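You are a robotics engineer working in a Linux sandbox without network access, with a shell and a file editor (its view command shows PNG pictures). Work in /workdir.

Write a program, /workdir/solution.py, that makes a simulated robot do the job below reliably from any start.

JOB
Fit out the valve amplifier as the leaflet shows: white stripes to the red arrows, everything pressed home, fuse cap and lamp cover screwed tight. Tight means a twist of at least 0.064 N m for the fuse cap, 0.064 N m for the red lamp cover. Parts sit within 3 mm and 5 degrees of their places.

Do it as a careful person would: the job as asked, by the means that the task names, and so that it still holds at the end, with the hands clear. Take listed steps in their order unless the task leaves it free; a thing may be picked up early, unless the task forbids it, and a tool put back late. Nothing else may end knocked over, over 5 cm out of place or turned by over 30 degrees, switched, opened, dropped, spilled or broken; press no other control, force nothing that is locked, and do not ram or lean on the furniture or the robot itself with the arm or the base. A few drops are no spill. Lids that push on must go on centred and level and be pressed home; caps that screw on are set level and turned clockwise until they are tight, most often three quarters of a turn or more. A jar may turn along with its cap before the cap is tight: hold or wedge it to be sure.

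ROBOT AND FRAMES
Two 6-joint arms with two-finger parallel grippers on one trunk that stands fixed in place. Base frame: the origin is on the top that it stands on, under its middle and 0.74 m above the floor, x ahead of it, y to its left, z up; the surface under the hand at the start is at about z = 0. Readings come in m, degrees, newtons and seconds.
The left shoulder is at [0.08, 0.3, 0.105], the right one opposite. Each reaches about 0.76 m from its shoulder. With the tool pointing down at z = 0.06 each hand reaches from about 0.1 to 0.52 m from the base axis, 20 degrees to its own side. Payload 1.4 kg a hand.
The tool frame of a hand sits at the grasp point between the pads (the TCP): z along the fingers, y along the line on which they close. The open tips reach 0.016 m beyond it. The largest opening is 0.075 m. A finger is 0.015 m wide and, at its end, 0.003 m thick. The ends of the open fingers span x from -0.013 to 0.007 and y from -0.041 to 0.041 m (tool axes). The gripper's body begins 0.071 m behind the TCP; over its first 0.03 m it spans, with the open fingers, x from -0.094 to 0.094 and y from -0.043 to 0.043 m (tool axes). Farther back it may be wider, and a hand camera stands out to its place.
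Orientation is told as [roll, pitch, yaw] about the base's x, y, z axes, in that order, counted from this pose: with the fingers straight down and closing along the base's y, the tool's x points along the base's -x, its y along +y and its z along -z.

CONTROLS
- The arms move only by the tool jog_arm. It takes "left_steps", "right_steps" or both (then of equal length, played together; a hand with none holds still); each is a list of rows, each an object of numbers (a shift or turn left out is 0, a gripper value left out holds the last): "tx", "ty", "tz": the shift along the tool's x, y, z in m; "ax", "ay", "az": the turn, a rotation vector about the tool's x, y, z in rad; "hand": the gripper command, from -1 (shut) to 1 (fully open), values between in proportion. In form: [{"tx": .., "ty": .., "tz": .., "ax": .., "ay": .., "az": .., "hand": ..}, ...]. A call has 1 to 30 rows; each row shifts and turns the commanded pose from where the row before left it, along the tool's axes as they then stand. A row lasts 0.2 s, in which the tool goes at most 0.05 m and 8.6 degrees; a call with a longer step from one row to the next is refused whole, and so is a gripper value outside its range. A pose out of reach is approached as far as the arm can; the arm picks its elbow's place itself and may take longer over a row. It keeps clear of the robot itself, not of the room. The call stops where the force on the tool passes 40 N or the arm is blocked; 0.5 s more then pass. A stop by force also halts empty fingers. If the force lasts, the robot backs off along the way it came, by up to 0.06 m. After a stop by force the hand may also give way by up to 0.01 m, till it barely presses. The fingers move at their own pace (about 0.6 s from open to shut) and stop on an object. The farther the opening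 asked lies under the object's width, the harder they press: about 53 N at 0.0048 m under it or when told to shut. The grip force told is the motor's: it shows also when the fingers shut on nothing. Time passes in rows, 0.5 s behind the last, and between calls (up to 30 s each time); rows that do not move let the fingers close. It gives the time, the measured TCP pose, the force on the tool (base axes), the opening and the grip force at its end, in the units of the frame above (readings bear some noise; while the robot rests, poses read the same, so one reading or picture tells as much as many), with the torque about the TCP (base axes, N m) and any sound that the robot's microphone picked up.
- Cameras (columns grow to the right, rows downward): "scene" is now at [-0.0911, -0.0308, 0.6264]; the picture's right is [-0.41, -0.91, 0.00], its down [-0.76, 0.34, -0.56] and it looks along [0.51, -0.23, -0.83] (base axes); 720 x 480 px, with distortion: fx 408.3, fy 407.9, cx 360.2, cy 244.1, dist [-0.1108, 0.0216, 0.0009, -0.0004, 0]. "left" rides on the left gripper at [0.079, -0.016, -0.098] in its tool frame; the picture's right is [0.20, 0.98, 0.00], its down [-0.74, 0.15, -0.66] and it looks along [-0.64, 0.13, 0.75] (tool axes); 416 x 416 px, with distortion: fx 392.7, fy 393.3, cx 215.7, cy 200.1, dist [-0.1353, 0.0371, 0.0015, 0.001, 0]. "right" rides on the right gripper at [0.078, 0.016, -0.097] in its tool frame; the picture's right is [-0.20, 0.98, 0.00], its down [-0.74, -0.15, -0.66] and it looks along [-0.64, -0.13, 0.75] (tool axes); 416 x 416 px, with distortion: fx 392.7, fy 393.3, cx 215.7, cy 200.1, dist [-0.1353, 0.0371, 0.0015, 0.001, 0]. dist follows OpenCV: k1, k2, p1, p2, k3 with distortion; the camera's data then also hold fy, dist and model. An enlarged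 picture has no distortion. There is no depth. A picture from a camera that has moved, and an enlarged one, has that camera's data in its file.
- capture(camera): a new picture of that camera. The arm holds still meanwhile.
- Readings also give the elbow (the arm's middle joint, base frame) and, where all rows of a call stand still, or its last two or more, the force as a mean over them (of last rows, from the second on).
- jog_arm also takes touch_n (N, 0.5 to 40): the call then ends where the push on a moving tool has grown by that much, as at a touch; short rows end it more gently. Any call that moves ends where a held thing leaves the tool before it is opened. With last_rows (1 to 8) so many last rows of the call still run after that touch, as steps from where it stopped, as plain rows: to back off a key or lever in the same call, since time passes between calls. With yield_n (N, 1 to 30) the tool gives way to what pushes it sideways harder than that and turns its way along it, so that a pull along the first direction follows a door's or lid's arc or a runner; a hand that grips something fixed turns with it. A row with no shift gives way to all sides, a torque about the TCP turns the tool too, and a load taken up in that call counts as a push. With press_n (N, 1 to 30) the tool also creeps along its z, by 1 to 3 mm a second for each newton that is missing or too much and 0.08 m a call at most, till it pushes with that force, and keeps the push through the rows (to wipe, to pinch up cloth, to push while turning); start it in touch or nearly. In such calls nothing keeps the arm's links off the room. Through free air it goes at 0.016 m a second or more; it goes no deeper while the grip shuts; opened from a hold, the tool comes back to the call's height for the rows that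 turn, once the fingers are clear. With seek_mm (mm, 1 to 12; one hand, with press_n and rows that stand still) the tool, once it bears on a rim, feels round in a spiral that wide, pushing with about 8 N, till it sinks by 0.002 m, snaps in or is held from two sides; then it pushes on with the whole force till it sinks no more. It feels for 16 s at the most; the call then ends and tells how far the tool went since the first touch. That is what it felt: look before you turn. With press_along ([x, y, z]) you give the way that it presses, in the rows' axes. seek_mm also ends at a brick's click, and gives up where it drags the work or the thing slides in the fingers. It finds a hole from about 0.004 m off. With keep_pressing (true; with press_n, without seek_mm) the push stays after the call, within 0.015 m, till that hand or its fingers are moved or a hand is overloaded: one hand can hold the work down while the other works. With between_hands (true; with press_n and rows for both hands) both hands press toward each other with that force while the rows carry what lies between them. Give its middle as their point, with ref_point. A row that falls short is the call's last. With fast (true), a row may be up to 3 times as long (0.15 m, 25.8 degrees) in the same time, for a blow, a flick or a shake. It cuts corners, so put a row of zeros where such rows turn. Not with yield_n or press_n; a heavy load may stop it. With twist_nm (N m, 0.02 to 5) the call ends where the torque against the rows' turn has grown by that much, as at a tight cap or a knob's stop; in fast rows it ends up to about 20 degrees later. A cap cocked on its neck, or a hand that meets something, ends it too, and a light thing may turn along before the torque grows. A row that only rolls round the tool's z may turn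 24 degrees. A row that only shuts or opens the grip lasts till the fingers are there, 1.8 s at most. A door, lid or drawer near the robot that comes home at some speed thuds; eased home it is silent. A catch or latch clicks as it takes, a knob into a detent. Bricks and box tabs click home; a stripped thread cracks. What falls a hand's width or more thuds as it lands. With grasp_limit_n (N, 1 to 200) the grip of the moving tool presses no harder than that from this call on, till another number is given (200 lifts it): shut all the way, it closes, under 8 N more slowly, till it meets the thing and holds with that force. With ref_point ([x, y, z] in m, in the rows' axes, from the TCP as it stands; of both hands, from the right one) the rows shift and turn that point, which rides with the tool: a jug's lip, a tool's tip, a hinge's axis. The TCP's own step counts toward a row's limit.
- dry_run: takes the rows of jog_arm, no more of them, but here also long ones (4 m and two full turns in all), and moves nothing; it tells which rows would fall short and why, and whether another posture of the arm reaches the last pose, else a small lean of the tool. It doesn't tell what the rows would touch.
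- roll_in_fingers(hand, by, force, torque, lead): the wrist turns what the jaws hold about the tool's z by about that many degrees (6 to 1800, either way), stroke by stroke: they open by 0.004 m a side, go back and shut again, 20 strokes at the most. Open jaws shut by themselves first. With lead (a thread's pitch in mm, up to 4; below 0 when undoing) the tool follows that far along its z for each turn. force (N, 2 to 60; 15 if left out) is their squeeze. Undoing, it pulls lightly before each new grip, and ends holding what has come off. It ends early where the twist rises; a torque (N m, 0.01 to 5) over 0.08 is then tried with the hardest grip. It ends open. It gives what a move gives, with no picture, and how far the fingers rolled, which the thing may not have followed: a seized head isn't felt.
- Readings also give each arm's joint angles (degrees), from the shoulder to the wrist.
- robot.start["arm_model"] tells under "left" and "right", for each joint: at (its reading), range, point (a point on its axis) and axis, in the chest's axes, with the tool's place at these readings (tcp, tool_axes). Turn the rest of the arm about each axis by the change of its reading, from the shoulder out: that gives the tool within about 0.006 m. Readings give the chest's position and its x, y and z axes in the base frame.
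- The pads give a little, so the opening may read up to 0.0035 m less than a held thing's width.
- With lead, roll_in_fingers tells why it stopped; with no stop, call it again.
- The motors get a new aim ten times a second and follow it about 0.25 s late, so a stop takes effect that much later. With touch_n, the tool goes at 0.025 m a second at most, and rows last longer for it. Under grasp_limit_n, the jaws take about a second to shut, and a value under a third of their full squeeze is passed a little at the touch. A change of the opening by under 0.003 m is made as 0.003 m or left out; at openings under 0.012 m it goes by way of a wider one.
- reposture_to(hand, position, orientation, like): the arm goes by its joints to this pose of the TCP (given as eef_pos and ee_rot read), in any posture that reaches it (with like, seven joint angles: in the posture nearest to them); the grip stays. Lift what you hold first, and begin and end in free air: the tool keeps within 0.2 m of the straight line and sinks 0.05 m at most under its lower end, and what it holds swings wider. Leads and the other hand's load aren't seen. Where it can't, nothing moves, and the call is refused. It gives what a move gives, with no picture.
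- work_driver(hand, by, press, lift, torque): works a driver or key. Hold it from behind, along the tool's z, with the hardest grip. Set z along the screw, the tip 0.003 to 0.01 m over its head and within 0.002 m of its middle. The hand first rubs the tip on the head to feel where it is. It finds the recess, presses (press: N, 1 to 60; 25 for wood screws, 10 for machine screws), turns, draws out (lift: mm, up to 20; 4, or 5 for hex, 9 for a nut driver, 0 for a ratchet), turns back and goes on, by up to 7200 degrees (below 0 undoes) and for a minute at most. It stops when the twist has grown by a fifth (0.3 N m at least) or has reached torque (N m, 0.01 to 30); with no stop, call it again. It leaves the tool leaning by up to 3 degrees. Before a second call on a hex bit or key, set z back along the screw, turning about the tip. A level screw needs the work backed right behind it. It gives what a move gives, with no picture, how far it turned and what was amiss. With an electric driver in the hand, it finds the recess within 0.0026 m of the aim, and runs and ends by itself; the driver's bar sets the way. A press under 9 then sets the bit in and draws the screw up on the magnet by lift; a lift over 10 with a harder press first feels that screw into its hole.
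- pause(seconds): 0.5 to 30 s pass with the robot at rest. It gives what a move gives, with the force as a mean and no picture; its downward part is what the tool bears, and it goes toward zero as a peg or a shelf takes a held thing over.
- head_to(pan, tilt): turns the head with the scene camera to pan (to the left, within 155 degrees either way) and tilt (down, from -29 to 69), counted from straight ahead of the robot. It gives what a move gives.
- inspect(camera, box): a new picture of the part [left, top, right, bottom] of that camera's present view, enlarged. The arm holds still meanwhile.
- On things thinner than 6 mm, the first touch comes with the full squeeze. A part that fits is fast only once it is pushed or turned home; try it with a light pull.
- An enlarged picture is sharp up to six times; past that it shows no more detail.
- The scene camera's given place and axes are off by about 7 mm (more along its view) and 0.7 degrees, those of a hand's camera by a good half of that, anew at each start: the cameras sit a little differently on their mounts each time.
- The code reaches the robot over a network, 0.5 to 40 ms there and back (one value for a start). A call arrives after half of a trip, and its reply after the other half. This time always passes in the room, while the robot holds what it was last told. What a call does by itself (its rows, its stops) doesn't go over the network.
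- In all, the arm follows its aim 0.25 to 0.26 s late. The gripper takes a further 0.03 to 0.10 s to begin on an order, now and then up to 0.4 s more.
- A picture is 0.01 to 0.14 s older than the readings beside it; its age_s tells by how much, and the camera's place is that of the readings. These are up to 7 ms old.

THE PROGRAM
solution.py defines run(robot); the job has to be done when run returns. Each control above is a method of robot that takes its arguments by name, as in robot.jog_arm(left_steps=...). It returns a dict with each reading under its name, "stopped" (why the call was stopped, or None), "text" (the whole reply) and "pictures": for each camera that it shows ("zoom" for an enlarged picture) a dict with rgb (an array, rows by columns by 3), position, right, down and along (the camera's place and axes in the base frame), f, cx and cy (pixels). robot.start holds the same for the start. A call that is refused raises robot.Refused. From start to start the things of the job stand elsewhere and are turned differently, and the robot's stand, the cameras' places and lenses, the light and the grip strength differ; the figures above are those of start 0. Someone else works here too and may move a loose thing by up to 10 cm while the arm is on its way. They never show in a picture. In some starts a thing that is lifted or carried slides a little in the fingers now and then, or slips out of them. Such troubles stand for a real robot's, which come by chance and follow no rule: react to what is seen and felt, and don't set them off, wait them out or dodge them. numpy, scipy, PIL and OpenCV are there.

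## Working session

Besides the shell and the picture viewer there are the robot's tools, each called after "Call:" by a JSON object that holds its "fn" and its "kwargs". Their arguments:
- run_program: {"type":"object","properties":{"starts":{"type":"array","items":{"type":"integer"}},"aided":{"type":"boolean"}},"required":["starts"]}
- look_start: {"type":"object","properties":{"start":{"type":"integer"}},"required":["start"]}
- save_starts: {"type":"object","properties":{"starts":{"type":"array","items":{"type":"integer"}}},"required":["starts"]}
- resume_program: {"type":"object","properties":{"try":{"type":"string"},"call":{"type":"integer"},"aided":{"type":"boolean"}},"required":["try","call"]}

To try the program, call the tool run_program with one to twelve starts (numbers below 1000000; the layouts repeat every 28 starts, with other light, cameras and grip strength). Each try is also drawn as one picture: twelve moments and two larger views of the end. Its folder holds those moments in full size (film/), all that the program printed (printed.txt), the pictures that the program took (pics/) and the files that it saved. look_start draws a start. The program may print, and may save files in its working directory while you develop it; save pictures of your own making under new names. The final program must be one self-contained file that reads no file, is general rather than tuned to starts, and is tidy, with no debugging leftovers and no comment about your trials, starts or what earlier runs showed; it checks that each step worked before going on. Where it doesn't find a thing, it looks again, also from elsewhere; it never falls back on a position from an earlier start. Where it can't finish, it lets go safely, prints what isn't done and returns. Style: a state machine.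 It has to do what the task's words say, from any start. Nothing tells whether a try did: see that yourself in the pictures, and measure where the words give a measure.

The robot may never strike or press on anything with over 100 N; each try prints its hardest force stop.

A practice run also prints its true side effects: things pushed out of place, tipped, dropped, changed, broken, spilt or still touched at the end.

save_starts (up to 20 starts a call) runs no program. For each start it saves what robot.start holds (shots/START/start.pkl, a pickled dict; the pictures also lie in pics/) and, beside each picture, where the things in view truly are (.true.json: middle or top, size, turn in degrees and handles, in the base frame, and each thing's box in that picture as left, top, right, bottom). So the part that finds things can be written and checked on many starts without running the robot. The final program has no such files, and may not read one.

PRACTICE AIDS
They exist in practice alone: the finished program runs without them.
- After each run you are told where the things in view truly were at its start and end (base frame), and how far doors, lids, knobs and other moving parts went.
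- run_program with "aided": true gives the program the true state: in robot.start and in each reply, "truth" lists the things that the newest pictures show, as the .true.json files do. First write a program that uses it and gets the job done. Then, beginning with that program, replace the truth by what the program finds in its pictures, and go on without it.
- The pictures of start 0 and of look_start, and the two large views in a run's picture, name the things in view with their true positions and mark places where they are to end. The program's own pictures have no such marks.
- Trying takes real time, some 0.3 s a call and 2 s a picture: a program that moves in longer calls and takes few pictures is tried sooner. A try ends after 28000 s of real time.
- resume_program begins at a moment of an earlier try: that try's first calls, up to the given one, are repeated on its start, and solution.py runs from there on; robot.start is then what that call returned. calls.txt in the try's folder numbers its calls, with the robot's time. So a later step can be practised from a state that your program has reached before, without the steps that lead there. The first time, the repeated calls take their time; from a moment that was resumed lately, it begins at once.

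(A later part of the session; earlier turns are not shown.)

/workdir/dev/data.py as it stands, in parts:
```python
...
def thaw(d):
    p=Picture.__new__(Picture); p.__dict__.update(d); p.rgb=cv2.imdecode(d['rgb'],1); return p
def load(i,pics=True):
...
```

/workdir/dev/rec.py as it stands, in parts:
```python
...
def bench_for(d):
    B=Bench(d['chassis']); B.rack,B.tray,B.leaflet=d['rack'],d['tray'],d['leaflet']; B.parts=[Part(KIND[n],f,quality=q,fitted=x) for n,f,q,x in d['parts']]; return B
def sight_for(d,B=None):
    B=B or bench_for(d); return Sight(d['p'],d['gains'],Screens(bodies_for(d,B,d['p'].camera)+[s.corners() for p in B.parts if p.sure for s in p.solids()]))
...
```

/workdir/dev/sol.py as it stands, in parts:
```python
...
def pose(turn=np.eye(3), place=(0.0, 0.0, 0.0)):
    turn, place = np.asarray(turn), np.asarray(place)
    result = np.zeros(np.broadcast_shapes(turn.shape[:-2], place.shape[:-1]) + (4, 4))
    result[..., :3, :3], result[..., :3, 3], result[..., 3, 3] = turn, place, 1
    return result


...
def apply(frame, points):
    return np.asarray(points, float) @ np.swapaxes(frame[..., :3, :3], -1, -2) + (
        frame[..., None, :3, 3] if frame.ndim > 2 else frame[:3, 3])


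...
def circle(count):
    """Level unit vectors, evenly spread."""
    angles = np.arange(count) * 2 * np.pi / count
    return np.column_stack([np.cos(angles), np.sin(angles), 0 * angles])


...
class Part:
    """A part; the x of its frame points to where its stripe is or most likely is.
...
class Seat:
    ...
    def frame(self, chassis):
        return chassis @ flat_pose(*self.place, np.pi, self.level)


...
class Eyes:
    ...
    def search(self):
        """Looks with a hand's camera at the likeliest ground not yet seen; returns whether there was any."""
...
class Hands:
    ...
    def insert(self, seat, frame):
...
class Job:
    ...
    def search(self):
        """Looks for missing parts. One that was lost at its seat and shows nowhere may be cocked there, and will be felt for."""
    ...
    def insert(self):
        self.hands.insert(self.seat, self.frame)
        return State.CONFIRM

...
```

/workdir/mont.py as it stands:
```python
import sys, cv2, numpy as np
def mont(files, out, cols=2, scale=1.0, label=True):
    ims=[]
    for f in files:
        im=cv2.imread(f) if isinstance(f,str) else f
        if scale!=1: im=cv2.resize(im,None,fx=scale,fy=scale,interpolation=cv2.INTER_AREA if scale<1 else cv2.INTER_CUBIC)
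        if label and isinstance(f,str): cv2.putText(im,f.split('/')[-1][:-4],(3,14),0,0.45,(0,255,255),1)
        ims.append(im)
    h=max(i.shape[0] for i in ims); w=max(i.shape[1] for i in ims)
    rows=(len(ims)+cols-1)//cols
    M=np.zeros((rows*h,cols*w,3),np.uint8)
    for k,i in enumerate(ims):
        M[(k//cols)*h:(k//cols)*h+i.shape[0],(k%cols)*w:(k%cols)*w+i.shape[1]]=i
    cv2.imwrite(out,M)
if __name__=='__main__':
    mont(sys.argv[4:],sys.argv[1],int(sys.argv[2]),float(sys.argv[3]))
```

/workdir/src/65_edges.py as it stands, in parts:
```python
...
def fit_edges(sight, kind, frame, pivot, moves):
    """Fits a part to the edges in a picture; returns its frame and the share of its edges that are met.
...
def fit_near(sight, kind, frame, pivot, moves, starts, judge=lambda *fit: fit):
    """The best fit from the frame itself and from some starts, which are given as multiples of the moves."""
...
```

```bash
cd /workdir; rm -f /tmp/a.png; python3 mont.py /tmp/a.png 3 0.55 runs/040_start31/m/{220,221,222}.jpg runs/040_start37/m/$(grep -m1 -A12 "=== cream knob" runs/040_start37/log.txt >/dev/null; echo 001).jpg; grep -n "TROUBLE\|===" runs/040_start37/log.txt | awk -F: '$1>500' | cut -c1-140; grep -h -B14 "loosened" runs/040_start{31,46}/log.txt | grep -v "hover miss" | cut -c1-170
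```

```text
509:1014 choose cpu 2.5 === valve shield at [-246.1  101.6   17.5] stands 0 may_seat 1 cost 2.1 left
520:1037 choose cpu 2.2 === valve shield at [-172.3  153.3   35. ] stands 1 may_seat 1 cost 0.7 right
579:1250 choose cpu 1.1 === valve shield at [ -79.1 -439.    19.4] stands 0 may_seat 1 cost 4.0 right
593:1281 choose cpu 1.1 === valve shield at [-159.5 -396.5   35. ] stands 1 may_seat 1 cost 0.8 right
612:1336 TROUBLE in insert : the valve shield has loosened what is under it
626:1380 TROUBLE in insert : the valve shield has loosened what is under it
644:1414 choose cpu 1.5 === valve shield at [-235.7 -348.3   35. ] stands 1 may_seat 1 cost 1.0 right
663:1470 TROUBLE in insert : the valve shield has loosened what is under it
680:1497 choose cpu 1.3 === valve shield at [-235.7 -348.3   35. ] stands 1 may_seat 1 cost 1.1 right
701:1561 TROUBLE in insert : the valve shield has loosened what is under it
719:1594 choose cpu 1.2 === valve shield at [-235.7 -348.3   35. ] stands 1 may_seat 1 cost 2.6 right
740:1656 TROUBLE in insert : the valve shield has loosened what is under it
757:1686 choose cpu 1.4 === valve shield at [-235.7 -348.3   35. ] stands 1 may_seat 1 cost 2.7 right
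778:1750 TROUBLE in insert : the valve shield has loosened what is under it
795:1779 choose cpu 1.4 === valve shield at [-235.7 -348.3   35. ] stands 1 may_seat 1 cost 2.7 right
863:2030 choose cpu 0.3 === white fuse at [ -70.3 -262.    24.1] stands 1 may_seat 1 cost 0.8 right
870:2043 TROUBLE in grasp : the fingers did not close on the white fuse
873:2045 choose cpu 0.3 === white fuse at [ -70.9 -265.4   23.8] stands 1 may_seat 1 cost 0.8 right
893:2077 choose cpu 0.6 === pilot bulb at [-136.  -278.8   11.9] stands 1 may_seat 1 cost 0.6 right
920:2118 choose cpu 1.6 === fuse cap at [-147.9  -91.     8.7] stands 1 may_seat 1 cost 0.6 right
981:2291 choose cpu 1.6 === red lamp cover at [-120.7  -15.9    8.8] stands 0 may_seat 1 cost 3.0 right
996:2321 TROUBLE in set_down : a pose is out of the right arm's reach
999:2323 TROUBLE in recover : a pose is out of the right arm's reach
1004:2328 choose cpu 1.6 === red lamp cover at [-66. -45.  68.] stands 1 may_seat 1 cost 0.5 right
1045:2445 choose cpu 5.9 === cream knob at [-100.8 -313.    17.6] stands 1 may_seat 1 cost 0.6 right
1083:2516 TROUBLE in insert : the cream knob does not go in
1113:2565 TROUBLE in insert : the cream knob does not go in
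1145:2624 TROUBLE in insert : the cream knob does not go in
1152:2640 choose cpu 4.5 === cream knob at [  78.3 -386.6   10.6] stands 1 may_seat 1 cost 0.7 right
1155:2651 TROUBLE in approach : the cream knob does not show from above the hold
1158:2651 choose cpu 4.6 === cream knob at [ 133.8 -415.     6.7] stands 1 may_seat 1 cost 0.6 right
1199:2734 choose cpu 3.7 === cream knob at [-197.1  -41.5    8.7] stands 1 may_seat 1 cost 1.1 right
1229:2793 choose cpu 2.7 === cream knob at [  76.9 -382.7    9.6] stands 1 may_seat 1 cost 1.3 right
1232:2800 TROUBLE in approach : no cream knob shows where it was expected
1246:2826 choose cpu 2.5 === cream knob at [-235.7 -348.3    8.5] stands 1 may_seat 1 cost 0.6 right
1265:2856 choose cpu 1.1 === cream knob at [  80.  -386.9    8.1] stands 1 may_seat 1 cost 0.7 right
1268:2861 TROUBLE in approach : no cream knob shows where it was expected
1273:2865 choose cpu 1.2 === cream knob at [  77.8 -389.5    7.9] stands 1 may_seat 1 cost 0.5 right
1276:2868 TROUBLE in approach : no cream knob shows where it was expected
1284:2881 choose cpu 1.2 === cream knob at [  78.9 -382.8    9.5] stands 1 may_seat 1 cost 1.1 right
1287:2885 TROUBLE in approach : no cream knob shows where it was expected
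1302:2920 choose cpu 2.0 === cream knob at [  74.7 -384.1    8.5] stands 1 may_seat 1 cost 9.5 right
1305:2926 TROUBLE in approach : the cream knob does not show from above the hold
1308:2926 choose cpu 2.4 === cream knob at [  76.6 -383.5    7.2] stands 1 may_seat 1 cost 9.6 right
1311:2932 TROUBLE in approach : no cream knob shows where it was expected
1325:2977 choose cpu 2.3 === cream knob at [  72.4 -376.6    7.9] stands 1 may_seat 1 cost 9.4 right
1328:2982 TROUBLE in approach : no cream knob shows where it was expected
1680    take w 34.0 miss [ 1.3 -0.6 -1.8] F [0.6 0.5 1.3] toolz [-21.4  20.  -95.6] lean 16
1681    inhand #183 q 0.55 reg 0 stripe 1 d [ 0.1 -0.3  0.2] [ 0.1 -0.4 -0. ] foot [-154.2  180.8   28.8] err [-1.1 -0.2  0.8] tyaw 102/1 ttilt 1
1681 grasp cpu 0.4 
1686 carry cpu 0.3 -> SEAT [-2. 74. 55.] toolz [ 27.9   0.2 -96. ]
1686    inhand #184 q 0.59 reg 0 stripe 1 d [0.4 0.3 0. ] [-0.   0.1 -0. ] foot [ -1.6  77.  130.2] err [-0.  -0.1  0.2] tyaw -36/-136 ttilt 0
1708    stir 4.9 from [-1.4 74.1 59. ] F [2.5 1.  6. ]
1715    push 8.0 foot [-2.4 75.1 55.7] F [-2.2 -1.1  8. ]
1715    lower -> True foot [-2.4 75.1 55.7] aim [-2. 74. 55.]
1716    push 9.0 foot [-2.7 75.3 55.6] F [-1.4 -1.4  8.7]
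1718    ! jog_arm heard: pop
1718    push 18.0 foot [-3.7 75.4 54. ] F [-1.7 -1.4 15.4]
1718 TROUBLE in insert : the valve shield has loosened what is under it
--
1052    inhand #121 q 0.70 reg 0 stripe 1 d [ 0.1 -0.3  0.6] [-0.1 -0.   0. ] foot [  2.  136.5 136.4] 
1053    inhand #122 q 0.71 reg 0 stripe 1 d [ 0.  -0.  -0.1] [-0.  0. -0.] foot [  2.  136.5 136.4] 
1073    stir 4.9 from [ -0.5 136.5  77.7] F [0.9 0.6 2.9]
1081    push 8.0 foot [ -4.1 135.   64.4] F [-3.9 -2.8 -2.1]
1084    stir 4.9 from [ -1.9 135.8  58.8] F [0.1 0.4 6.8]
1091    push 8.0 foot [ -2.4 136.   56. ] F [-1.4  0.4  7.1]
1091    lower -> True foot [ -2.4 136.   56. ] aim [ -2. 136.  55.]
1093    push 9.0 foot [ -2.7 136.1  55.8] F [0.  0.6 7.1]
1094    push 18.0 foot [ -3.8 135.6  54.4] F [-3.3 -0.3 14.2]
1095    ! jog_arm heard: pop
1095    push 23.0 foot [ -3.9 135.6  54.3] F [-1.4 -0.3 18.3]
1095 TROUBLE in insert : the valve shield has loosened what is under it
```

View /tmp/a.png

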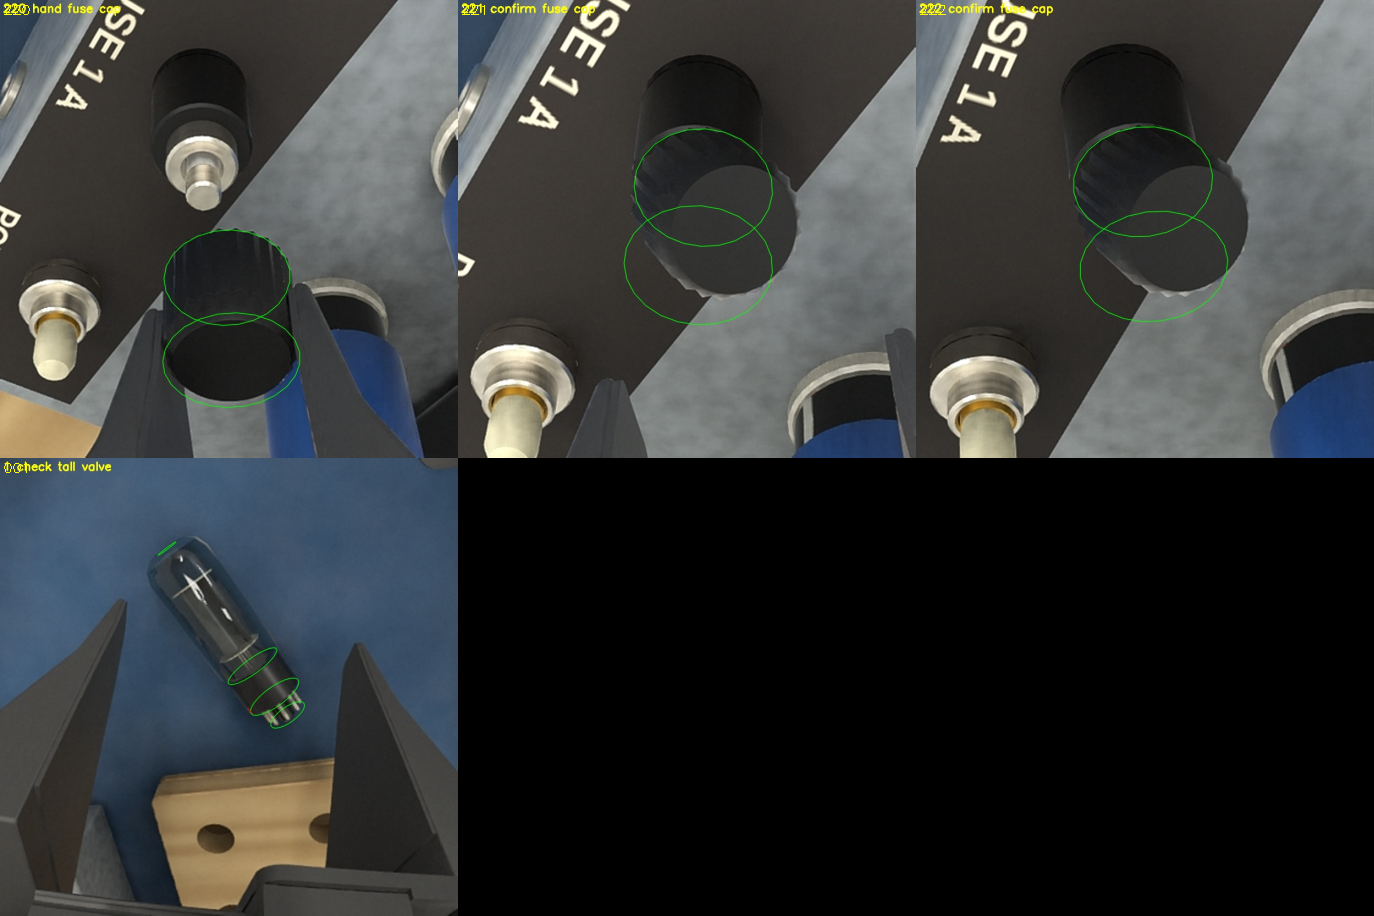

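```bash
cd /workdir; cat > /tmp/w/t5.py <<'EOF'
import glob,re,sys
import numpy as np
V=lambda s:np.array([float(x) for x in s.split()])
for f in sorted(glob.glob('/workdir/runs/0[34][0-9]_start*/log.txt')):
    kind=None; on=False
    for l in open(f):
        m=re.search(r'=== (.*?) at',l)
        if m: kind=m[1]; on=False
        if '-> SEAT' in l and kind in('fuse cap','red lamp cover'): on=True; o=[]; err=hd=None
        if not on: continue
        m=re.search(r'inhand.*err \[(.*?)\]',l)
        if m: err=V(m[1])
        m=re.search(r'holder \[(.*?)\]',l)
        if m: hd=V(m[1])[:2]-((-63.7,-86) if kind=='fuse cap' else (-63.7,-148))
        m=re.search(r'stir .* from \[(.*?)\]',l)
        if m: o.append('s%.1f'%V(m[1])[2])
        m=re.search(r'lower -> (\w+) foot \[(.*?)\] aim \[(.*?)\]',l)
        if m: o.append('%s z%.1f off%s'%(m[1][0],V(m[2])[2],np.round(V(m[2])-V(m[3]),1)[:2]))
        m=re.search(r'CONFIRM.* q (\S+) .*?(ttilt \S+)?\s*$',l)
        if m or 'TROUBLE' in l:
            print(f.split('/')[3].replace('start',''),kind[:4],'err',err,'hold',None if hd is None else np.round(hd,1),' '.join(o),m and m[1],m and m[2]); on=False
EOF
python3 /tmp/w/t5.py; awk '/=== fuse cap/{p=1} /=== red lamp/{p=0} p' runs/040_start50/log.txt | grep -A22 "TROUBLE in look_again" | grep -v "hover miss\|twist" | cut -c1-150 | tail -8
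```

```text
034_0 red  err None hold [ 1.2 -2.5] s67.1 T z67.2 off[-0.9  0.2] 0.69 None
034_0 fuse err None hold [ 0.7 -1.7] s76.9 T z76.6 off[ 0.5 -0.8] 0.52 None
034_1 red  err [-0.8  1.2 -0.3] hold [-1.6  0.9] s68.9 T z65.9 off[0.2 0.1] 0.67 ttilt 0
034_1 fuse err [ 1.3  1.  -0.9] hold [-0.2  0. ] s79.7 s80.8 F z83.9 off[-3.3  3.1] s79.5 s80.3 F z80.8 off[-2.6  3.2] s79.6 s82.3 F z83.5 off[-3.8  2.6] s79.7 s80.7 F z81.2 off[-2.3  3.5] s79.9 T z79.9 off[-0.7  3.7] 0.16 ttilt 33
034_2 fuse err None hold [-0.2  0. ] s76.7 T z75.8 off[-1.4 -0.1] 0.58 None
034_2 red  err None hold [0.1 0.4] s68.9 s69.0 F z68.9 off[-0.2 -0.5] s69.5 s69.1 F z69.2 off[ 0.  -0.6] s69.4 s69.4 F z69.1 off[ 0.1 -1.5] s69.3 s69.4 F z69.2 off[ 0.4 -1. ] s69.2 s68.8 F z69.2 off[ 0.6 -0.1] None None
034_2 red  err None hold [ 0.6 -0.1] s69.1 s68.5 F z68.5 off[ 0.6 -1.3] s68.7 s68.1 T z67.9 off[ 0.6 -0.2] 0.69 None
034_4 fuse err None hold [-1.3  0.4] s78.9 T z75.6 off[2.2 0.4] 0.61 None
034_4 red  err None hold [-0.6 -0.7] s76.1 s72.3 F z72.5 off[-2.  -0.8] s79.9 s75.0 s75.5 F z75.3 off[-1.7  2.3] s80.0 s74.6 s75.4 F z75.5 off[-1.9  1.5] s80.0 s75.2 s75.5 F z75.4 off[-2.   2.1] s79.9 s74.9 s75.4 F z75.3 off[-2.   1.8] None None
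034_4 red  err None hold [-0.1 -1.7] s68.3 T z65.4 off[-0.5  0.5] 0.67 None
039_1 fuse err None hold [ 0.6 -0.1] s79.8 T z76.8 off[ 0.3 -0.5] 0.51 None
039_1 red  err [-1.8  0.2  2.8] hold [-0.1  0.2] s68.3 s68.3 F z68.1 off[-2.3 -0.1] None None
039_10 fuse err None hold [-0.1  0.2] s79.6 T z76.7 off[ 1.3 -1.8] 0.59 None
039_10 red  err None hold None  None None
039_4 fuse err None hold [-0.1  0.2] s77.0 T z76.4 off[0.7 0. ] 0.63 None
039_4 red  err None hold [-1.1 -1.3] s66.5 T z66.3 off[-0.2  0.1] 0.72 None
040_31 fuse err [ 1.5 -2.4 -1.9] hold [ 0.2 -1. ] s79.5 T z79.5 off[-0.5  3.4] 0.18 ttilt 27
040_31 red  err [ 1.4 -2.7 -1. ] hold [ 0.6 -1.4] s65.8 T z64.3 off[0.3 0.3] 0.77 ttilt 0
040_33 fuse err None hold [0.1 0.2] s79.7 T z76.8 off[ 1.2 -0.6] 0.62 None
040_33 red  err None hold [ 0.1 -0.5] s65.3 T z65.0 off[ 0.4 -0.3] 0.79 None
040_37 fuse err None hold [ 0.5 -0.2] s86.6 s87.3 F z87.2 off[-4.7  2.5] s79.1 T z78.6 off[-0.4 -0.7] 0.63 None
040_37 red  err None hold [ 2.4 -2.6] s65.8 T z64.6 off[ 0.2 -0.8] 0.71 None
040_39 fuse err None hold [-1.   0.4] s76.9 T z76.2 off[0.7 1.1] 0.60 None
040_39 red  err None hold [-1.6  1.3] s67.6 T z66.9 off[-0.5 -1.7] 0.78 None
040_40 fuse err None hold [0.3 0.2] s79.8 T z76.6 off[0.3 0.6] 0.68 None
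040_40 red  err None hold [-1.1 -0.1] s67.7 T z64.5 off[-1.3  1.5] 0.81 None
040_43 fuse err None hold [0.  0.1] s79.8 T z76.7 off[ 1.4 -0.2] 0.58 None
040_43 red  err None hold [ 1.  -1.2] s65.5 T z65.3 off[ 0.3 -0.8] 0.74 None
040_50 fuse err None hold [0.2 0. ] s79.3 T z78.9 off[-1.6  0.6] 0.32 None
040_50 fuse err None hold [ 0.  -0.6] s79.5 T z79.1 off[-3.   0.4] 0.28 None
040_50 red  err None hold [ 0.3 -1.2] s67.7 T z67.3 off[-3.1 -0.5] 0.76 None
1731 check_chassis cpu 0.1 
1731 choose cpu 1.3 === fuse cap at [-63.5 -86.   87. ] stands 1 may_seat 1 cost 0.5 right
1735    check #215 q 0.32 moved [0. 0. 0.] stripe 0 or 1 
1735 approach cpu 0.5 
1739    take w 18.2 miss [ 1.5 -1.8 -0.2] F [ 1.5 -0.4  0.9] toolz [ 10.1  -9.6 -99. ] lean 8
1740    inhand #216 q 0.66 reg 0 stripe 1 d [-0.9  0.6 -0.3] [0.  1.2 0. ] foot [-63.1 -86.9  99. ] 
1740 grasp cpu 0.4 
1741 carry cpu 0.1 -> SEAT [-63.7 -86.   78. ] toolz [  9.1 -10.  -99.1]
```

```bash
cd /workdir; sed -n '520,680p' runs/040_start37/log.txt | grep -v "hover miss\|cpu 0.[0-9] $\|level\|search\|settled" | cut -c1-165 | sed 's/reg [0-9]* stripe [01] //' | head -100
```

```text
1037 choose cpu 2.2 === valve shield at [-172.3  153.3   35. ] stands 1 may_seat 1 cost 0.7 right
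1046    check #134 q 0.62 moved [-3.7 -0.1  4. ] stripe 0 or 1 
1053    take w 33.8 miss [-0.6 -0.8 -0.8] F [0.2 0.7 1.5] toolz [-26.   13.8 -95.6] lean 16
1054    inhand #135 q 0.57 d [0.6 0.4 0.1] [ 0.  -0.3 -0. ] foot [-172.1  148.    27.1] 
1060 carry cpu 0.3 -> SEAT [-2. 74. 55.] toolz [ 27.6   0.6 -96.1]
1060    inhand #136 q 0.62 d [-0.3 -0.4  0.1] [0.1 0.1 0. ] foot [ -8.3  77.4 128.8] 
1061    inhand #137 q 0.64 d [0.2 0.  0.1] [0.  0.1 0. ] foot [ -6.9  75.5 127.6] 
1062    inhand #138 q 0.63 d [0. 0. 0.] [0. 0. 0.] foot [ -6.9  75.5 127.6] 
1076    stir 4.9 from [-1.3 73.1 77.7] F [1.5 2.7 5.5]
1084    push 8.0 foot [-5.9 74.6 59.5] F [ 0.  -0.9  5.8]
1091    stir 4.9 from [-3.1 73.1 59.5] F [2.1 1.6 8.2]
1099    push 8.0 foot [-5.5 77.  58.9] F [ 0.5 -1.9  7.6]
1099    stir 4.9 from [-5.5 77.  58.9] F [ 0.5 -1.9  7.6]
1106    push 8.0 foot [-5.3 76.8 59.1] F [-0.3 -1.5  5.4]
1106    lower -> False foot [-5.3 76.8 59.1] aim [-2. 74. 55.]
1108    inhand #139 q 0.64 d [-0.3 -0.1 -0.2] [-0.2  0.4 -0. ] foot [ -7.9  75.6 128.7] 
1126    stir 4.9 from [-1.3 74.4 77.7] F [3.4 2.3 6.9]
1134    push 8.0 foot [-6.  75.3 59.6] F [1.7 0.1 6.3]
1139    stir 4.9 from [-2.2 73.4 59.5] F [2.8 1.6 7.6]
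1147    push 8.0 foot [-4.7 76.4 58.6] F [ 1.9  1.7 11.1]
1147    stir 4.9 from [-4.7 76.4 58.6] F [ 1.9  1.7 11.1]
1154    push 8.0 foot [-5.3 76.4 58.3] F [0.9 0.  9.9]
1154    lower -> False foot [-5.3 76.4 58.3] aim [-2. 74. 55.]
1156    inhand #140 q 0.61 d [-0.5 -0.2  0.2] [0.1 0.4 0. ] foot [ -7.5  76.7 127.3] 
1174    stir 4.9 from [-2.4 73.1 77.8] F [3.  2.5 5.5]
1182    push 8.0 foot [-5.9 75.7 59.8] F [2.1 0.  7.7]
1188    stir 4.9 from [-3.7 74.3 59.6] F [2.8 3.4 7.2]
1195    push 8.0 foot [-5.5 76.9 58.6] F [ 1.1 -1.2 10.5]
1195    stir 4.9 from [-5.5 76.9 58.6] F [ 1.1 -1.2 10.5]
1202    push 8.0 foot [-5.4 77.3 58.6] F [ 0.3 -1.1  9.3]
1202    lower -> False foot [-5.4 77.3 58.6] aim [-2. 74. 55.]
1204    inhand #141 q 0.58 d [-0.   0.1  0.2] [0.1 0.1 0. ] foot [ -8.3  76.3 126.1] 
1223    stir 4.9 from [-1.6 73.8 77.6] F [2.8 3.2 6.9]
1230    push 8.0 foot [-6.1 75.5 59.7] F [1.6 0.  6.9]
1237    stir 4.9 from [-1.4 74.2 59.8] F [2.1 2.9 8.7]
1245    push 8.0 foot [-4.7 76.2 56.3] F [ 2.6  0.7 11.2]
1245    lower -> True foot [-4.7 76.2 56.3] aim [-2. 74. 55.]
1246    push 9.0 foot [-5.1 76.4 56. ] F [ 0.9 -1.7 10.2]
1247    ! jog_arm heard: snap
1247    push 18.0 foot [-4.2 75.9 53.8] F [ 2.4 -0.6 17.4]
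1250 insert cpu 3.5 
1250    CONFIRM #142 valve shield q 0.61 d [-0.3  0.2  1.3] tilt 0.6  
1250 choose cpu 1.1 === valve shield at [ -79.1 -439.    19.4] stands 0 may_seat 1 cost 4.0 right
1256    check #143 q 0.83 moved [-3.3 -0.2 -0.1] stripe 0 or 1 
1259    check #144 q 0.71 moved [-0.2  1.5 -1.2] stripe 0 or 1 
1259 approach cpu 1.3 
1266    take w 33.8 miss [ 0.3 -0.3 -0.3] F [-1.   0.6  0.9] toolz [ 51.  -13.8 -84.9] lean 60
1267    inhand #145 q 0.53 d [ 0.1 -0.8 -2.9] [-0.2 -0.   0. ] foot [ -51.7 -418.1   41. ] 
1273 carry cpu 0.3 -> stand [-159.5 -396.5    0. ] toolz [ 83.  -22.  -51.2]
1273    inhand #146 q 0.51 d [ 0.5  0.1 -0.1] [-0.1 -0.   0. ] foot [-163.7 -393.3   16.3] 
1274    inhand #147 q 0.56 d [-0.4  0.  -0.1] [-0. -0.  0.] foot [-163.4 -392.9   14.4] 
1276    inhand #148 q 0.55 d [ 0.   0.  -0.1] [0.1 0.  0. ] foot [-163.5 -394.4   15.4] 
1281 set_down cpu 1.1 
1281 choose cpu 1.1 === valve shield at [-159.5 -396.5   35. ] stands 1 may_seat 1 cost 0.8 right
1287    check #149 q 0.60 moved [-0.9  5.   1.5] stripe 0 or 1 
1294    take w 34.2 miss [-1.1 -1.1 -2.3] F [-1.1  0.9  0.5] toolz [  6.3 -27.7 -95.9] lean 16
1295    inhand #150 q 0.72 d [-0.2 -0.7  1.5] [-0.9 -0.3  0. ] foot [-168.2 -379.9   28. ] 
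1300 carry cpu 0.2 -> SEAT [-2. 12. 55.] toolz [  1.2  26.4 -96.4]
1300    inhand #151 q 0.63 d [-0.3 -0.2  0.2] [0.2 0.4 0. ] foot [ -6.8  11.9 127.1] 
1301    inhand #152 q 0.63 d [-0.   0.2 -0. ] [-0.1  0.1 -0. ] foot [ -6.6  11.4 125.9] 
1302    inhand #153 q 0.64 d [0.1 0.1 0.1] [ 0. -0. -0.] foot [ -6.7  11.2 126.2] 
1329    stir 4.9 from [-2.5 11.  59.4] F [3.8 0.4 9.2]
1336    ! jog_arm heard: pop
1336    push 8.0 foot [-5.5 12.8 58.1] F [-3.8 -2.6  7.1]
1336    lower -> True foot [-5.5 12.8 58.1] aim [-2. 12. 55.]
1336 TROUBLE in insert : the valve shield has loosened what is under it
1338    ! jog_arm heard: snap
1343 carry cpu 0.1 -> SEAT [-2. 12. 55.] toolz [ 24.1  -0.5 -97.1]
1343    inhand #154 q 0.57 d [-0.2 -0.1  0.1] [-0.1 -0.   0. ] foot [ -9.   15.2 126.6] 
1344    inhand #155 q 0.57 d [ 0.3 -0.1 -0.3] [0.1 0.  0. ] foot [ -8.2  14.  125.9] 
1345    inhand #156 q 0.56 d [0.2 0.2 0.1] [-0.  0. -0.] foot [ -7.6  13.4 126.7] 
1372    stir 4.9 from [-2.7 10.7 59.3] F [ 3.2  1.8 10.1]
1380    ! jog_arm heard: pop
1380    push 8.0 foot [-5.2 14.6 58.1] F [-1.6 -0.6 10.2]
1380    lower -> True foot [-5.2 14.6 58.1] aim [-2. 12. 55.]
1380 TROUBLE in insert : the valve shield has loosened what is under it
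1386 carry cpu 0.6 -> stand [-235.7 -348.3    0. ] toolz [-26.1  -6.2 -96.3]
1386    inhand #157 q 0.63 d [-0.3 -0.  -0. ] [0. 0. 0.] foot [-240.6 -347.9   16.6] 
1388    inhand #158 q 0.62 d [-0.1  0.3 -0.2] [ 0. -0. -0.] foot [-240.5 -347.8   16. ] 
1389    inhand #159 q 0.61 d [-0.  -0.1 -0.2] [-0. -0.  0.] foot [-240.5 -347.7   16. ] 
1394 set_down cpu 1.4 
1402    CONFIRM #160 short valve q 0.55 d [-1.8  0.8 -0.2] tilt 1.0  stripe 1 2.6
1410    push 9 foot [ -5.6  13.  121.1] F [ 0.8 -2.3 11.1]
1412    ! jog_arm heard: snap
1412    push 18 foot [ -4.2  13.2 119.3] F [ 1.4  0.  20.6]
1414    CONFIRM #161 short valve q 0.55 d [-1.6  0.5  0.4] tilt 0.3  stripe 1 2.7
1414 choose cpu 1.5 === valve shield at [-235.7 -348.3   35. ] stands 1 may_seat 1 cost 1.0 right
1421    check #162 q 0.61 moved [-6.1  3.6  3.8] stripe 0 or 1 
1427    take w 33.8 miss [-1.5  0.7 -1.8] F [1.1 0.2 1.1] toolz [-29.7  -9.8 -95. ] lean 16
1428    inhand #163 q 0.57 d [ 0.5 -0.4  0.2] [-0.7 -0.6  0. ] foot [-236.9 -336.7   26.3] 
1433 carry cpu 0.2 -> SEAT [-2. 12. 55.] toolz [ 20.3  18.7 -96.1]
1433    inhand #164 q 0.64 d [0.4 0.2 0.2] [ 0.2 -0.  -0. ] foot [ -7.2  12.4 130. ] 
1434    inhand #165 q 0.64 d [ 0.1 -0.2 -0.1] [-0.1  0.1 -0. ] foot [ -6.7  12.6 128.6] 
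1436    inhand #166 q 0.63 d [-0.2  0.3  0.3] [ 0.1 -0.  -0. ] foot [ -6.5  12.7 129. ] 
1463    stir 4.9 from [-4.  11.3 59.4] F [0.7 1.1 6.1]
1469    ! jog_arm heard: pop
1470    push 8.0 foot [-5.3 14.5 58.3] F [ 1.  -0.7 11.2]
1470    lower -> True foot [-5.3 14.5 58.3] aim [-2. 12. 55.]
1470 TROUBLE in insert : the valve shield has loosened what is under it
1475 carry cpu 0.2 -> stand [-235.7 -348.3    0. ] toolz [ 25.8   7.  -96.4]
```

```bash
cd /workdir; cat > /tmp/w/t6.py <<'EOF'
import sys; sys.path.insert(0,'/workdir/dev')
from rec import *
import re
V=lambda s:np.array([float(x) for x in s.split()])
rows=[]
for f in sorted(glob.glob('/workdir/runs/040_start*/log.txt')):
    kind=None; on=False
    for l in open(f):
        m=re.search(r'=== (.*?) at',l)
        if m: kind=m[1]; on=False
        if '-> SEAT' in l and kind=='valve shield': on=True; stirs=0; num=None; end=''
        if not on: continue
        m=re.search(r'inhand #(\d+)',l)
        if m and not stirs: num=int(m[1])
        stirs+='stir' in l
        m=re.search(r'lower -> (\w+) foot \[(.*?)\] aim \[(.*?)\]',l)
        if m: off=V(m[2])-V(m[3]); aim=V(m[3])
        if 'CONFIRM' in l or 'TROUBLE' in l:
            on=False; rows.append((f,num,aim,off,stirs,'POP' if 'TROUBLE' in l else ''))
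pickle.dump(rows,open('/tmp/w/sh.pkl','wb'))
for f,num,aim,off,stirs,x in rows:
    d=pickle.load(open(f[:-7]+'m/%03d.pkl'%num,'rb')); d['p']=thaw(d['pic']); B=bench_for(d); place=apply(B.chassis,(aim[0]/1000,aim[1]/1000,.045))
    B.parts=[q for q in B.parts if np.linalg.norm(q.frame[:3,3]-place)>.01]+[Part(SHIELD,d['frame'],quality=1)]
    s=sight_for(d,B); o=[]
    for k,z in((SHORT,.045),):
        p=place*(1,1,0)+z*UP; fr,met=fit_edges(s,k,pose(place=p),p,.0018*np.eye(6)[:2]); o.append('%s q %.2f'%(np.round((fr[:3,3]-p)[:2]*1000,1),met))
        fr,met=fit_near(s,k,pose(place=p),p,.0018*np.eye(6)[:2],1.5*circle(6)[:,:2]); o.append('%s q %.2f'%(np.round((fr[:3,3]-p)[:2]*1000,1),met))
    print(f.split('start')[1][:2],num,'y%3.0f'%aim[1],'off',np.round(off,1),'stirs',stirs,x,*o)
EOF
python3 /tmp/w/t6.py; grep -n "def fit_near" -A12 src/65_edges.py
```

```text
31 169 y136 off [-1.1  1.1  0.8] stirs 1  [-0.4  0.7] q 0.52 [-0.4  0.7] q 0.52
31 184 y 74 off [-0.4  1.1  0.7] stirs 1 POP [-0.   0.1] q 0.57 [-0.   0.1] q 0.57
31 185 y 74 off [-0.9  0.6  1. ] stirs 1  [ 0.4 -0.7] q 0.44 [ 0.4 -0.7] q 0.44
31 197 y 12 off [-0.5  1.6  0.4] stirs 1  [0.  0.7] q 0.56 [0.  0.7] q 0.56
33 148 y136 off [-1.  -0.5  0.9] stirs 1  [-0.   0.9] q 0.55 [-0.   0.9] q 0.55
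33 160 y 74 off [0.  0.  0.9] stirs 1  [0.2 0.8] q 0.57 [0.2 0.8] q 0.57
33 168 y 12 off [ 0.2 -0.3  1. ] stirs 1  [ 0.8 -1. ] q 0.52 [ 0.8 -1. ] q 0.52
37 122 y136 off [-5.4  2.4  1.3] stirs 2  [-2.1  2.1] q 0.23 [-5.4  1.3] q 0.49
37 138 y 74 off [-2.7  2.2  1.3] stirs 11  [-1.3  0.6] q 0.58 [-1.3  0.6] q 0.58
37 153 y 12 off [-3.5  0.8  3.1] stirs 1 POP [-2.1 -0.9] q 0.49 [-2.1 -0.9] q 0.49
37 156 y 12 off [-3.2  2.6  3.1] stirs 1 POP [-1.9 -0.1] q 0.56 [-1.9 -0.1] q 0.56
37 166 y 12 off [-3.3  2.5  3.3] stirs 1 POP [-2.6  0.1] q 0.59 [-2.6  0.1] q 0.59
37 176 y 12 off [-1.4  3.1  3.5] stirs 2 POP [ 1.2 -0.6] q 0.62 [ 1.2 -0.6] q 0.62
37 186 y 12 off [-3.   2.9  3.3] stirs 2 POP [-3.   1.2] q 0.55 [-3.   1.2] q 0.55
37 196 y 12 off [-2.   3.   3.9] stirs 2 POP [-0.3  0.4] q 0.61 [-0.3  0.4] q 0.61
37 203 y 12 off [-0.3  1.8  1. ] stirs 13  [1.1 0.1] q 0.65 [1.1 0.1] q 0.65
39 232 y136 off [-0.6 -0.1  0.2] stirs 1  [ 0.3 -0.4] q 0.54 [ 0.3 -0.4] q 0.54
39 242 y 74 off [-0.9 -0.3  0.7] stirs 1  [-0.3 -0.2] q 0.60 [-0.3 -0.2] q 0.60
39 254 y 12 off [-0.9  0.1  0.7] stirs 1  [-0.9  0.6] q 0.60 [-0.9  0.6] q 0.60
40 122 y136 off [-1.   1.1  0.2] stirs 1  [-0.3  0.2] q 0.49 [-0.3  0.2] q 0.49
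40 134 y 74 off [-0.6  0.7 -0.4] stirs 1  [-0.2  0.5] q 0.48 [-0.2  0.5] q 0.48
40 147 y 12 off [0.  0.7 0.8] stirs 1  [ 0.8 -0. ] q 0.55 [ 0.8 -0. ] q 0.55
43 124 y136 off [0.1 0.1 0.9] stirs 1  [-1.4  0.2] q 0.52 [-1.4  0.2] q 0.52
43 134 y 74 off [ 0.2 -0.7  1. ] stirs 1  [ 0.3 -0.5] q 0.57 [ 0.3 -0.5] q 0.57
43 146 y 12 off [-0.6 -1.1  0.5] stirs 1  [ 0.3 -0.8] q 0.49 [ 0.3 -0.8] q 0.49
46 122 y136 off [-0.4  0.   1. ] stirs 2 POP [-0.9  0.8] q 0.58 [-0.9  0.8] q 0.58
46 130 y136 off [-0.1 -0.1  0.7] stirs 1  [-0.  -0.3] q 0.57 [-0.  -0.3] q 0.57
46 143 y 74 off [0.  0.  1.2] stirs 1  [-0.1  0.8] q 0.57 [-0.1  0.8] q 0.57
50 166 y136 off [-0.5 -0.5  0.4] stirs 2  [-1.2 -0.9] q 0.54 [-1.2 -0.9] q 0.54
50 179 y 74 off [-0.5 -1.   0.5] stirs 2  [-1.5 -0.7] q 0.43 [-1.5 -0.7] q 0.43
50 192 y 12 off [-0.1  0.2  0.1] stirs 2  [-1.3 -0.3] q 0.39 [-1.3 -0.3] q 0.39
126:def fit_near(sight, kind, frame, pivot, moves, starts, judge=lambda *fit: fit):
127-    """The best fit from the frame itself and from some starts, which are given as multiples of the moves."""
128-    fits = []
129-    for offsets in [np.zeros(len(moves)), *starts]:
130-        step = offsets @ moves
131-        start = pose(place=pivot) @ from_step(step) @ pose(place=-pivot) @ frame
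132-        fitted, met = judge(*fit_edges(sight, kind, start, pivot + step[:3], moves))
133-        fits.append((met - 0.03 * offsets.any(), fitted, met))
134-    return max(fits, key=lambda fit: fit[0])[1:]
135-
136-
137-def end_on(sight, part, reach):
138-    """The moves that show if a camera looks along a long part from close by, which are mostly those across its view; else None."""
```

```bash
cd /workdir; grep -h "holder\|===\|lower ->\|slide\|TROUBLE\|level" runs/040_start37/log.txt | awk '$1<1015 || $1>2020' | sed -e 's/choose cpu [0-9.]* //' -e 's/stands.*cost//' -e 's/  */ /g' -e 's/-> \[.*//' | awk '/holder/{h=$0; next} {if(h){print h; h=""} print}' | cut -c1-100 | awk '$1<2660' | paste -sd'|' | sed 's/| *\([0-9]*\) ===/\n\1/g' | sed -e 's/| *[0-9]* /|/g' | cut -c1-520
```

```text
 101 === tall valve at [-186.6 285.3 14.8] 3.7 left|level 1.2 |slide [-0.2 1. 0. ] -> True foot [-73.7 256.8 7.8] aim [-73.3 255.8 8. ]
135 tall valve at [-73.3 255.8 58. ] 2.0 left|level 0.1 |slide [-0.7 0.7 0. ] -> True foot [-73.8 259.1 8.1] aim [-71.9 258.2 8. ]
166 tall valve at [-71.9 258.2 58. ] 0.7 right|level 1.9 |holder [59.5 99.4 55.5] d [-2.4 3.5 0. ]|lower -> True foot [60.9 99.1 45.4] aim [59.5 99.4 45. ]
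196 tall valve at [-128. 128.5 15.4] 4.7 right
216 tall valve at [-175.8 303.3 16. ] 2.4 left|level -1.5 |slide [-0.9 0.4 0. ] -> True foot [-74.2 257.3 8.8] aim [-73. 257.7 8. ]
247 tall valve at [-73. 257.7 58. ] 0.8 right|level 0.9 |holder [61.7 33.8 55.5] d [0. 0. 0.]|lower -> True foot [62. 34.3 46. ] aim [61.7 33.8 45. ]
282 rectifier valve at [ 44.2 318.6 63.5] 2.1 left|level 0.5 |slide [-0.7 0.7 0. ] -> True foot [-75.6 260.8 9.4] aim [-73.4 259.9 8. ]
318 rectifier valve at [-73.4 259.9 64. ] 0.9 right|level 1.5 |holder [ 62. -29.9 55.5] d [0.1 2.1 0. ]|lower -> True foot [ 62.2 -30.7 45.7] aim [ 62. -29.9 45. ]
366 blue capacitor at [125.7 380.4 17.3] 4.3 left|level -1.6 
396 blue capacitor at [-249.6 251.5 17. ] 2.3 right|level 5.3 |slide [ 0.5 0.9 -0. ] -> True foot [-80.4 260.5 12.1] aim [-79.2 261.1 8. ]
437 blue capacitor at [-79.2 261.1 49. ] 0.6 right|level 1.6 |holder [ -2.1 -62.4 55.5] d [-0.1 -0.4 0. ]|lower -> True foot [ -1.4 -62.8 45.6] aim [ -2.1 -62.4 45. ]
464 blue capacitor at [156.7 253.7 17.7] 9.9 left|level -0.5 |TROUBLE in approach : there is no hold on the blue capacitor
477 blue capacitor at [151.3 254.8 16.9] 10.2 left|level -3.5 
513 blue capacitor at [-249.6 251.5 17. ] 2.3 right|level 5.3 |slide [ 0.6 0.8 -0. ] -> True foot [-79.7 263.9 11.5] aim [-79.4 262.6 8. ]
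551 blue capacitor at [-79.4 262.6 49. ] 0.6 right|level 1.1 |holder [ -0.9 -123.6 55.5] d [-0.1 0.2 0. ]|lower -> True foot [ -0. -124.2 46.1] aim [ -0.9 -123.6 45. ]
582 short valve at [-252.3 114.8 14.1] 2.4 left|level 0.5 |TROUBLE in carry : the left arm has stopped: stopped in row 1 (left hand): the held thing left 
611 short valve at [-242.9 131.8 12.3] 2.6 left|level 0.3 |slide [-0.5 0.9 0. ] -> True foot [-13.4 259.1 9.5] aim [-12. 258.1 8. ]
647 short valve at [-12. 258.1 46. ] 1.1 left|level 0.4 |level 0.1 |level 0.6 |holder [ -2.1 137.9 55.5] d [-0. 1.9 0. ]|lower -> True foot [ -0.6 138.1 46.4] aim [ -2.1 137.9 45. ]
682 short valve at [-125.4 59.4 13.1] 3.3 right|level 1.8 |slide [-0.7 0.7 0. ] -> True foot [-87.7 325.4 10.2] aim [-79.8 323.1 8. ]
726 short valve at [-79.8 323.1 46. ] 0.7 right|level 1.5 |holder [-2.5 74.5 55.5] d [ 1.4 -1.3 0. ]|lower -> True foot [-2.9 75.7 44.3] aim [-2.5 74.5 45. ]
768 short valve at [207.2 321.9 15. ] 4.6 left|level -1.5 
794 short valve at [-153.1 403.8 14.1] 2.7 left|level -0.8 |slide [-0.9 0.4 0. ] -> True foot [-76.8 259.4 8.8] aim [-75.4 259.4 8. ]
825 short valve at [-75.4 259.4 46. ] 0.9 right|level 1.1 |holder [-2.3 12.3 55.5] d [-0.5 0.7 0. ]|lower -> True foot [-1.8 12.5 45.9] aim [-2.3 12.3 45. ]
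863 valve shield at [ 276.3 -308.6 18. ] 2.7 right|level -3.7 
898 valve shield at [-184.5 -397.1 35. ] 0.8 right|level 2.6 |lower -> True foot [ -7.4 138.4 56.3] aim [ -2. 136. 55.]
986 valve shield at [ 37.2 -274.8 25.2] 3.5 right|level -0.8 
1014 valve shield at [-246.1 101.6 17.5] 2.1 left|lower -> True foot [-2.3 13.8 56. ] aim [-2. 12. 55.]
2030 white fuse at [ -70.3 -262. 24.1] 0.8 right|level -0.8 |TROUBLE in grasp : the fingers did not close on the white fuse
2045 white fuse at [ -70.9 -265.4 23.8] 0.8 right|level -1.1 |holder [-63.6 -86.7 55.5] d [-0.4 -0.4 0. ]|slide [-1. -0.2 0. ] -> True foot [-62.8 -85.6 60.5] aim [-63.6 -86.7 63. ]
2077 pilot bulb at [-136. -278.8 11.9] 0.6 right|level 0.2 |holder [ -61.2 -149.9 55.5] d [-0. 0.6 0. ]|slide [-1. 0.2 0. ] -> False foot [ -61.5 -148.2 67.9] aim [ -61.2 -149.9 60. ]|holder [ -62.3 -149.6 55.5] d [-1.1 0.3 0. ]|slide [ 1. -0.2 -0. ] -> True foot [ -62.4 -149.3 57.4] aim [ -62.3 -149.6 60. ]
2118 fuse cap at [-147.9 -91. 8.7] 0.6 right|level 0.5 |holder [-63.4 -86.6 55.5] d [ 0. -0.4 0. ]|lower -> False foot [-68.1 -84.1 87.2] aim [-63.4 -86.6 78. ]|holder [-63.2 -86.2 55.5] d [0.2 0.4 0. ]|lower -> True foot [-63.6 -86.9 78.6] aim [-63.2 -86.2 78. ]
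2291 red lamp cover at [-120.7 -15.9 8.8] 3.0 right|level 0.0 |TROUBLE in set_down : a pose is out of the right arm's reach|TROUBLE in recover : a pose is out of the right arm's reach
2328 red lamp cover at [-66. -45. 68.] 0.5 right|level -0.6 |holder [ -61.3 -150.6 55.5] d [ 2.3 -2.6 0. ]|lower -> True foot [ -61.1 -151.4 64.6] aim [ -61.3 -150.6 66. ]
2445 cream knob at [-100.8 -313. 17.6] 0.6 right|level 0.2 |holder [-63.5 150. 55.5] d [0. 0. 0.]|slide [ 0.6 0.8 -0. ] -> False foot [-63. 153.2 70.9] aim [-63.5 150. 59. ]|holder [-63.5 150. 55.5] d [0. 0. 0.]|slide [ 0.6 0.8 -0. ] -> False foot [-60.8 154.8 69.6] aim [-63.5 150. 59. ]|holder [-63.5 150. 55.5] d [0. 0. 0.]|slide [ 0.6 0.8 -0. ] -> False foot [-58.7 154.8 68.5] aim [-62.4 149.2 59. ]|holder [-63.5 150. 55.5] d [0. 0. 0.]|slide [ 0.6 0.8 -0. ] -> False foot [-62.9 155.3 69. ] aim [-64.6 150.8 59. ]
2640 cream knob at [ 78.3 -386.6 10.6] 0.7 right|TROUBLE in approach : the cream knob does not show from above the hold
2651 cream knob at [ 133.8 -415. 6.7] 0.6 right|level -3.2 
```

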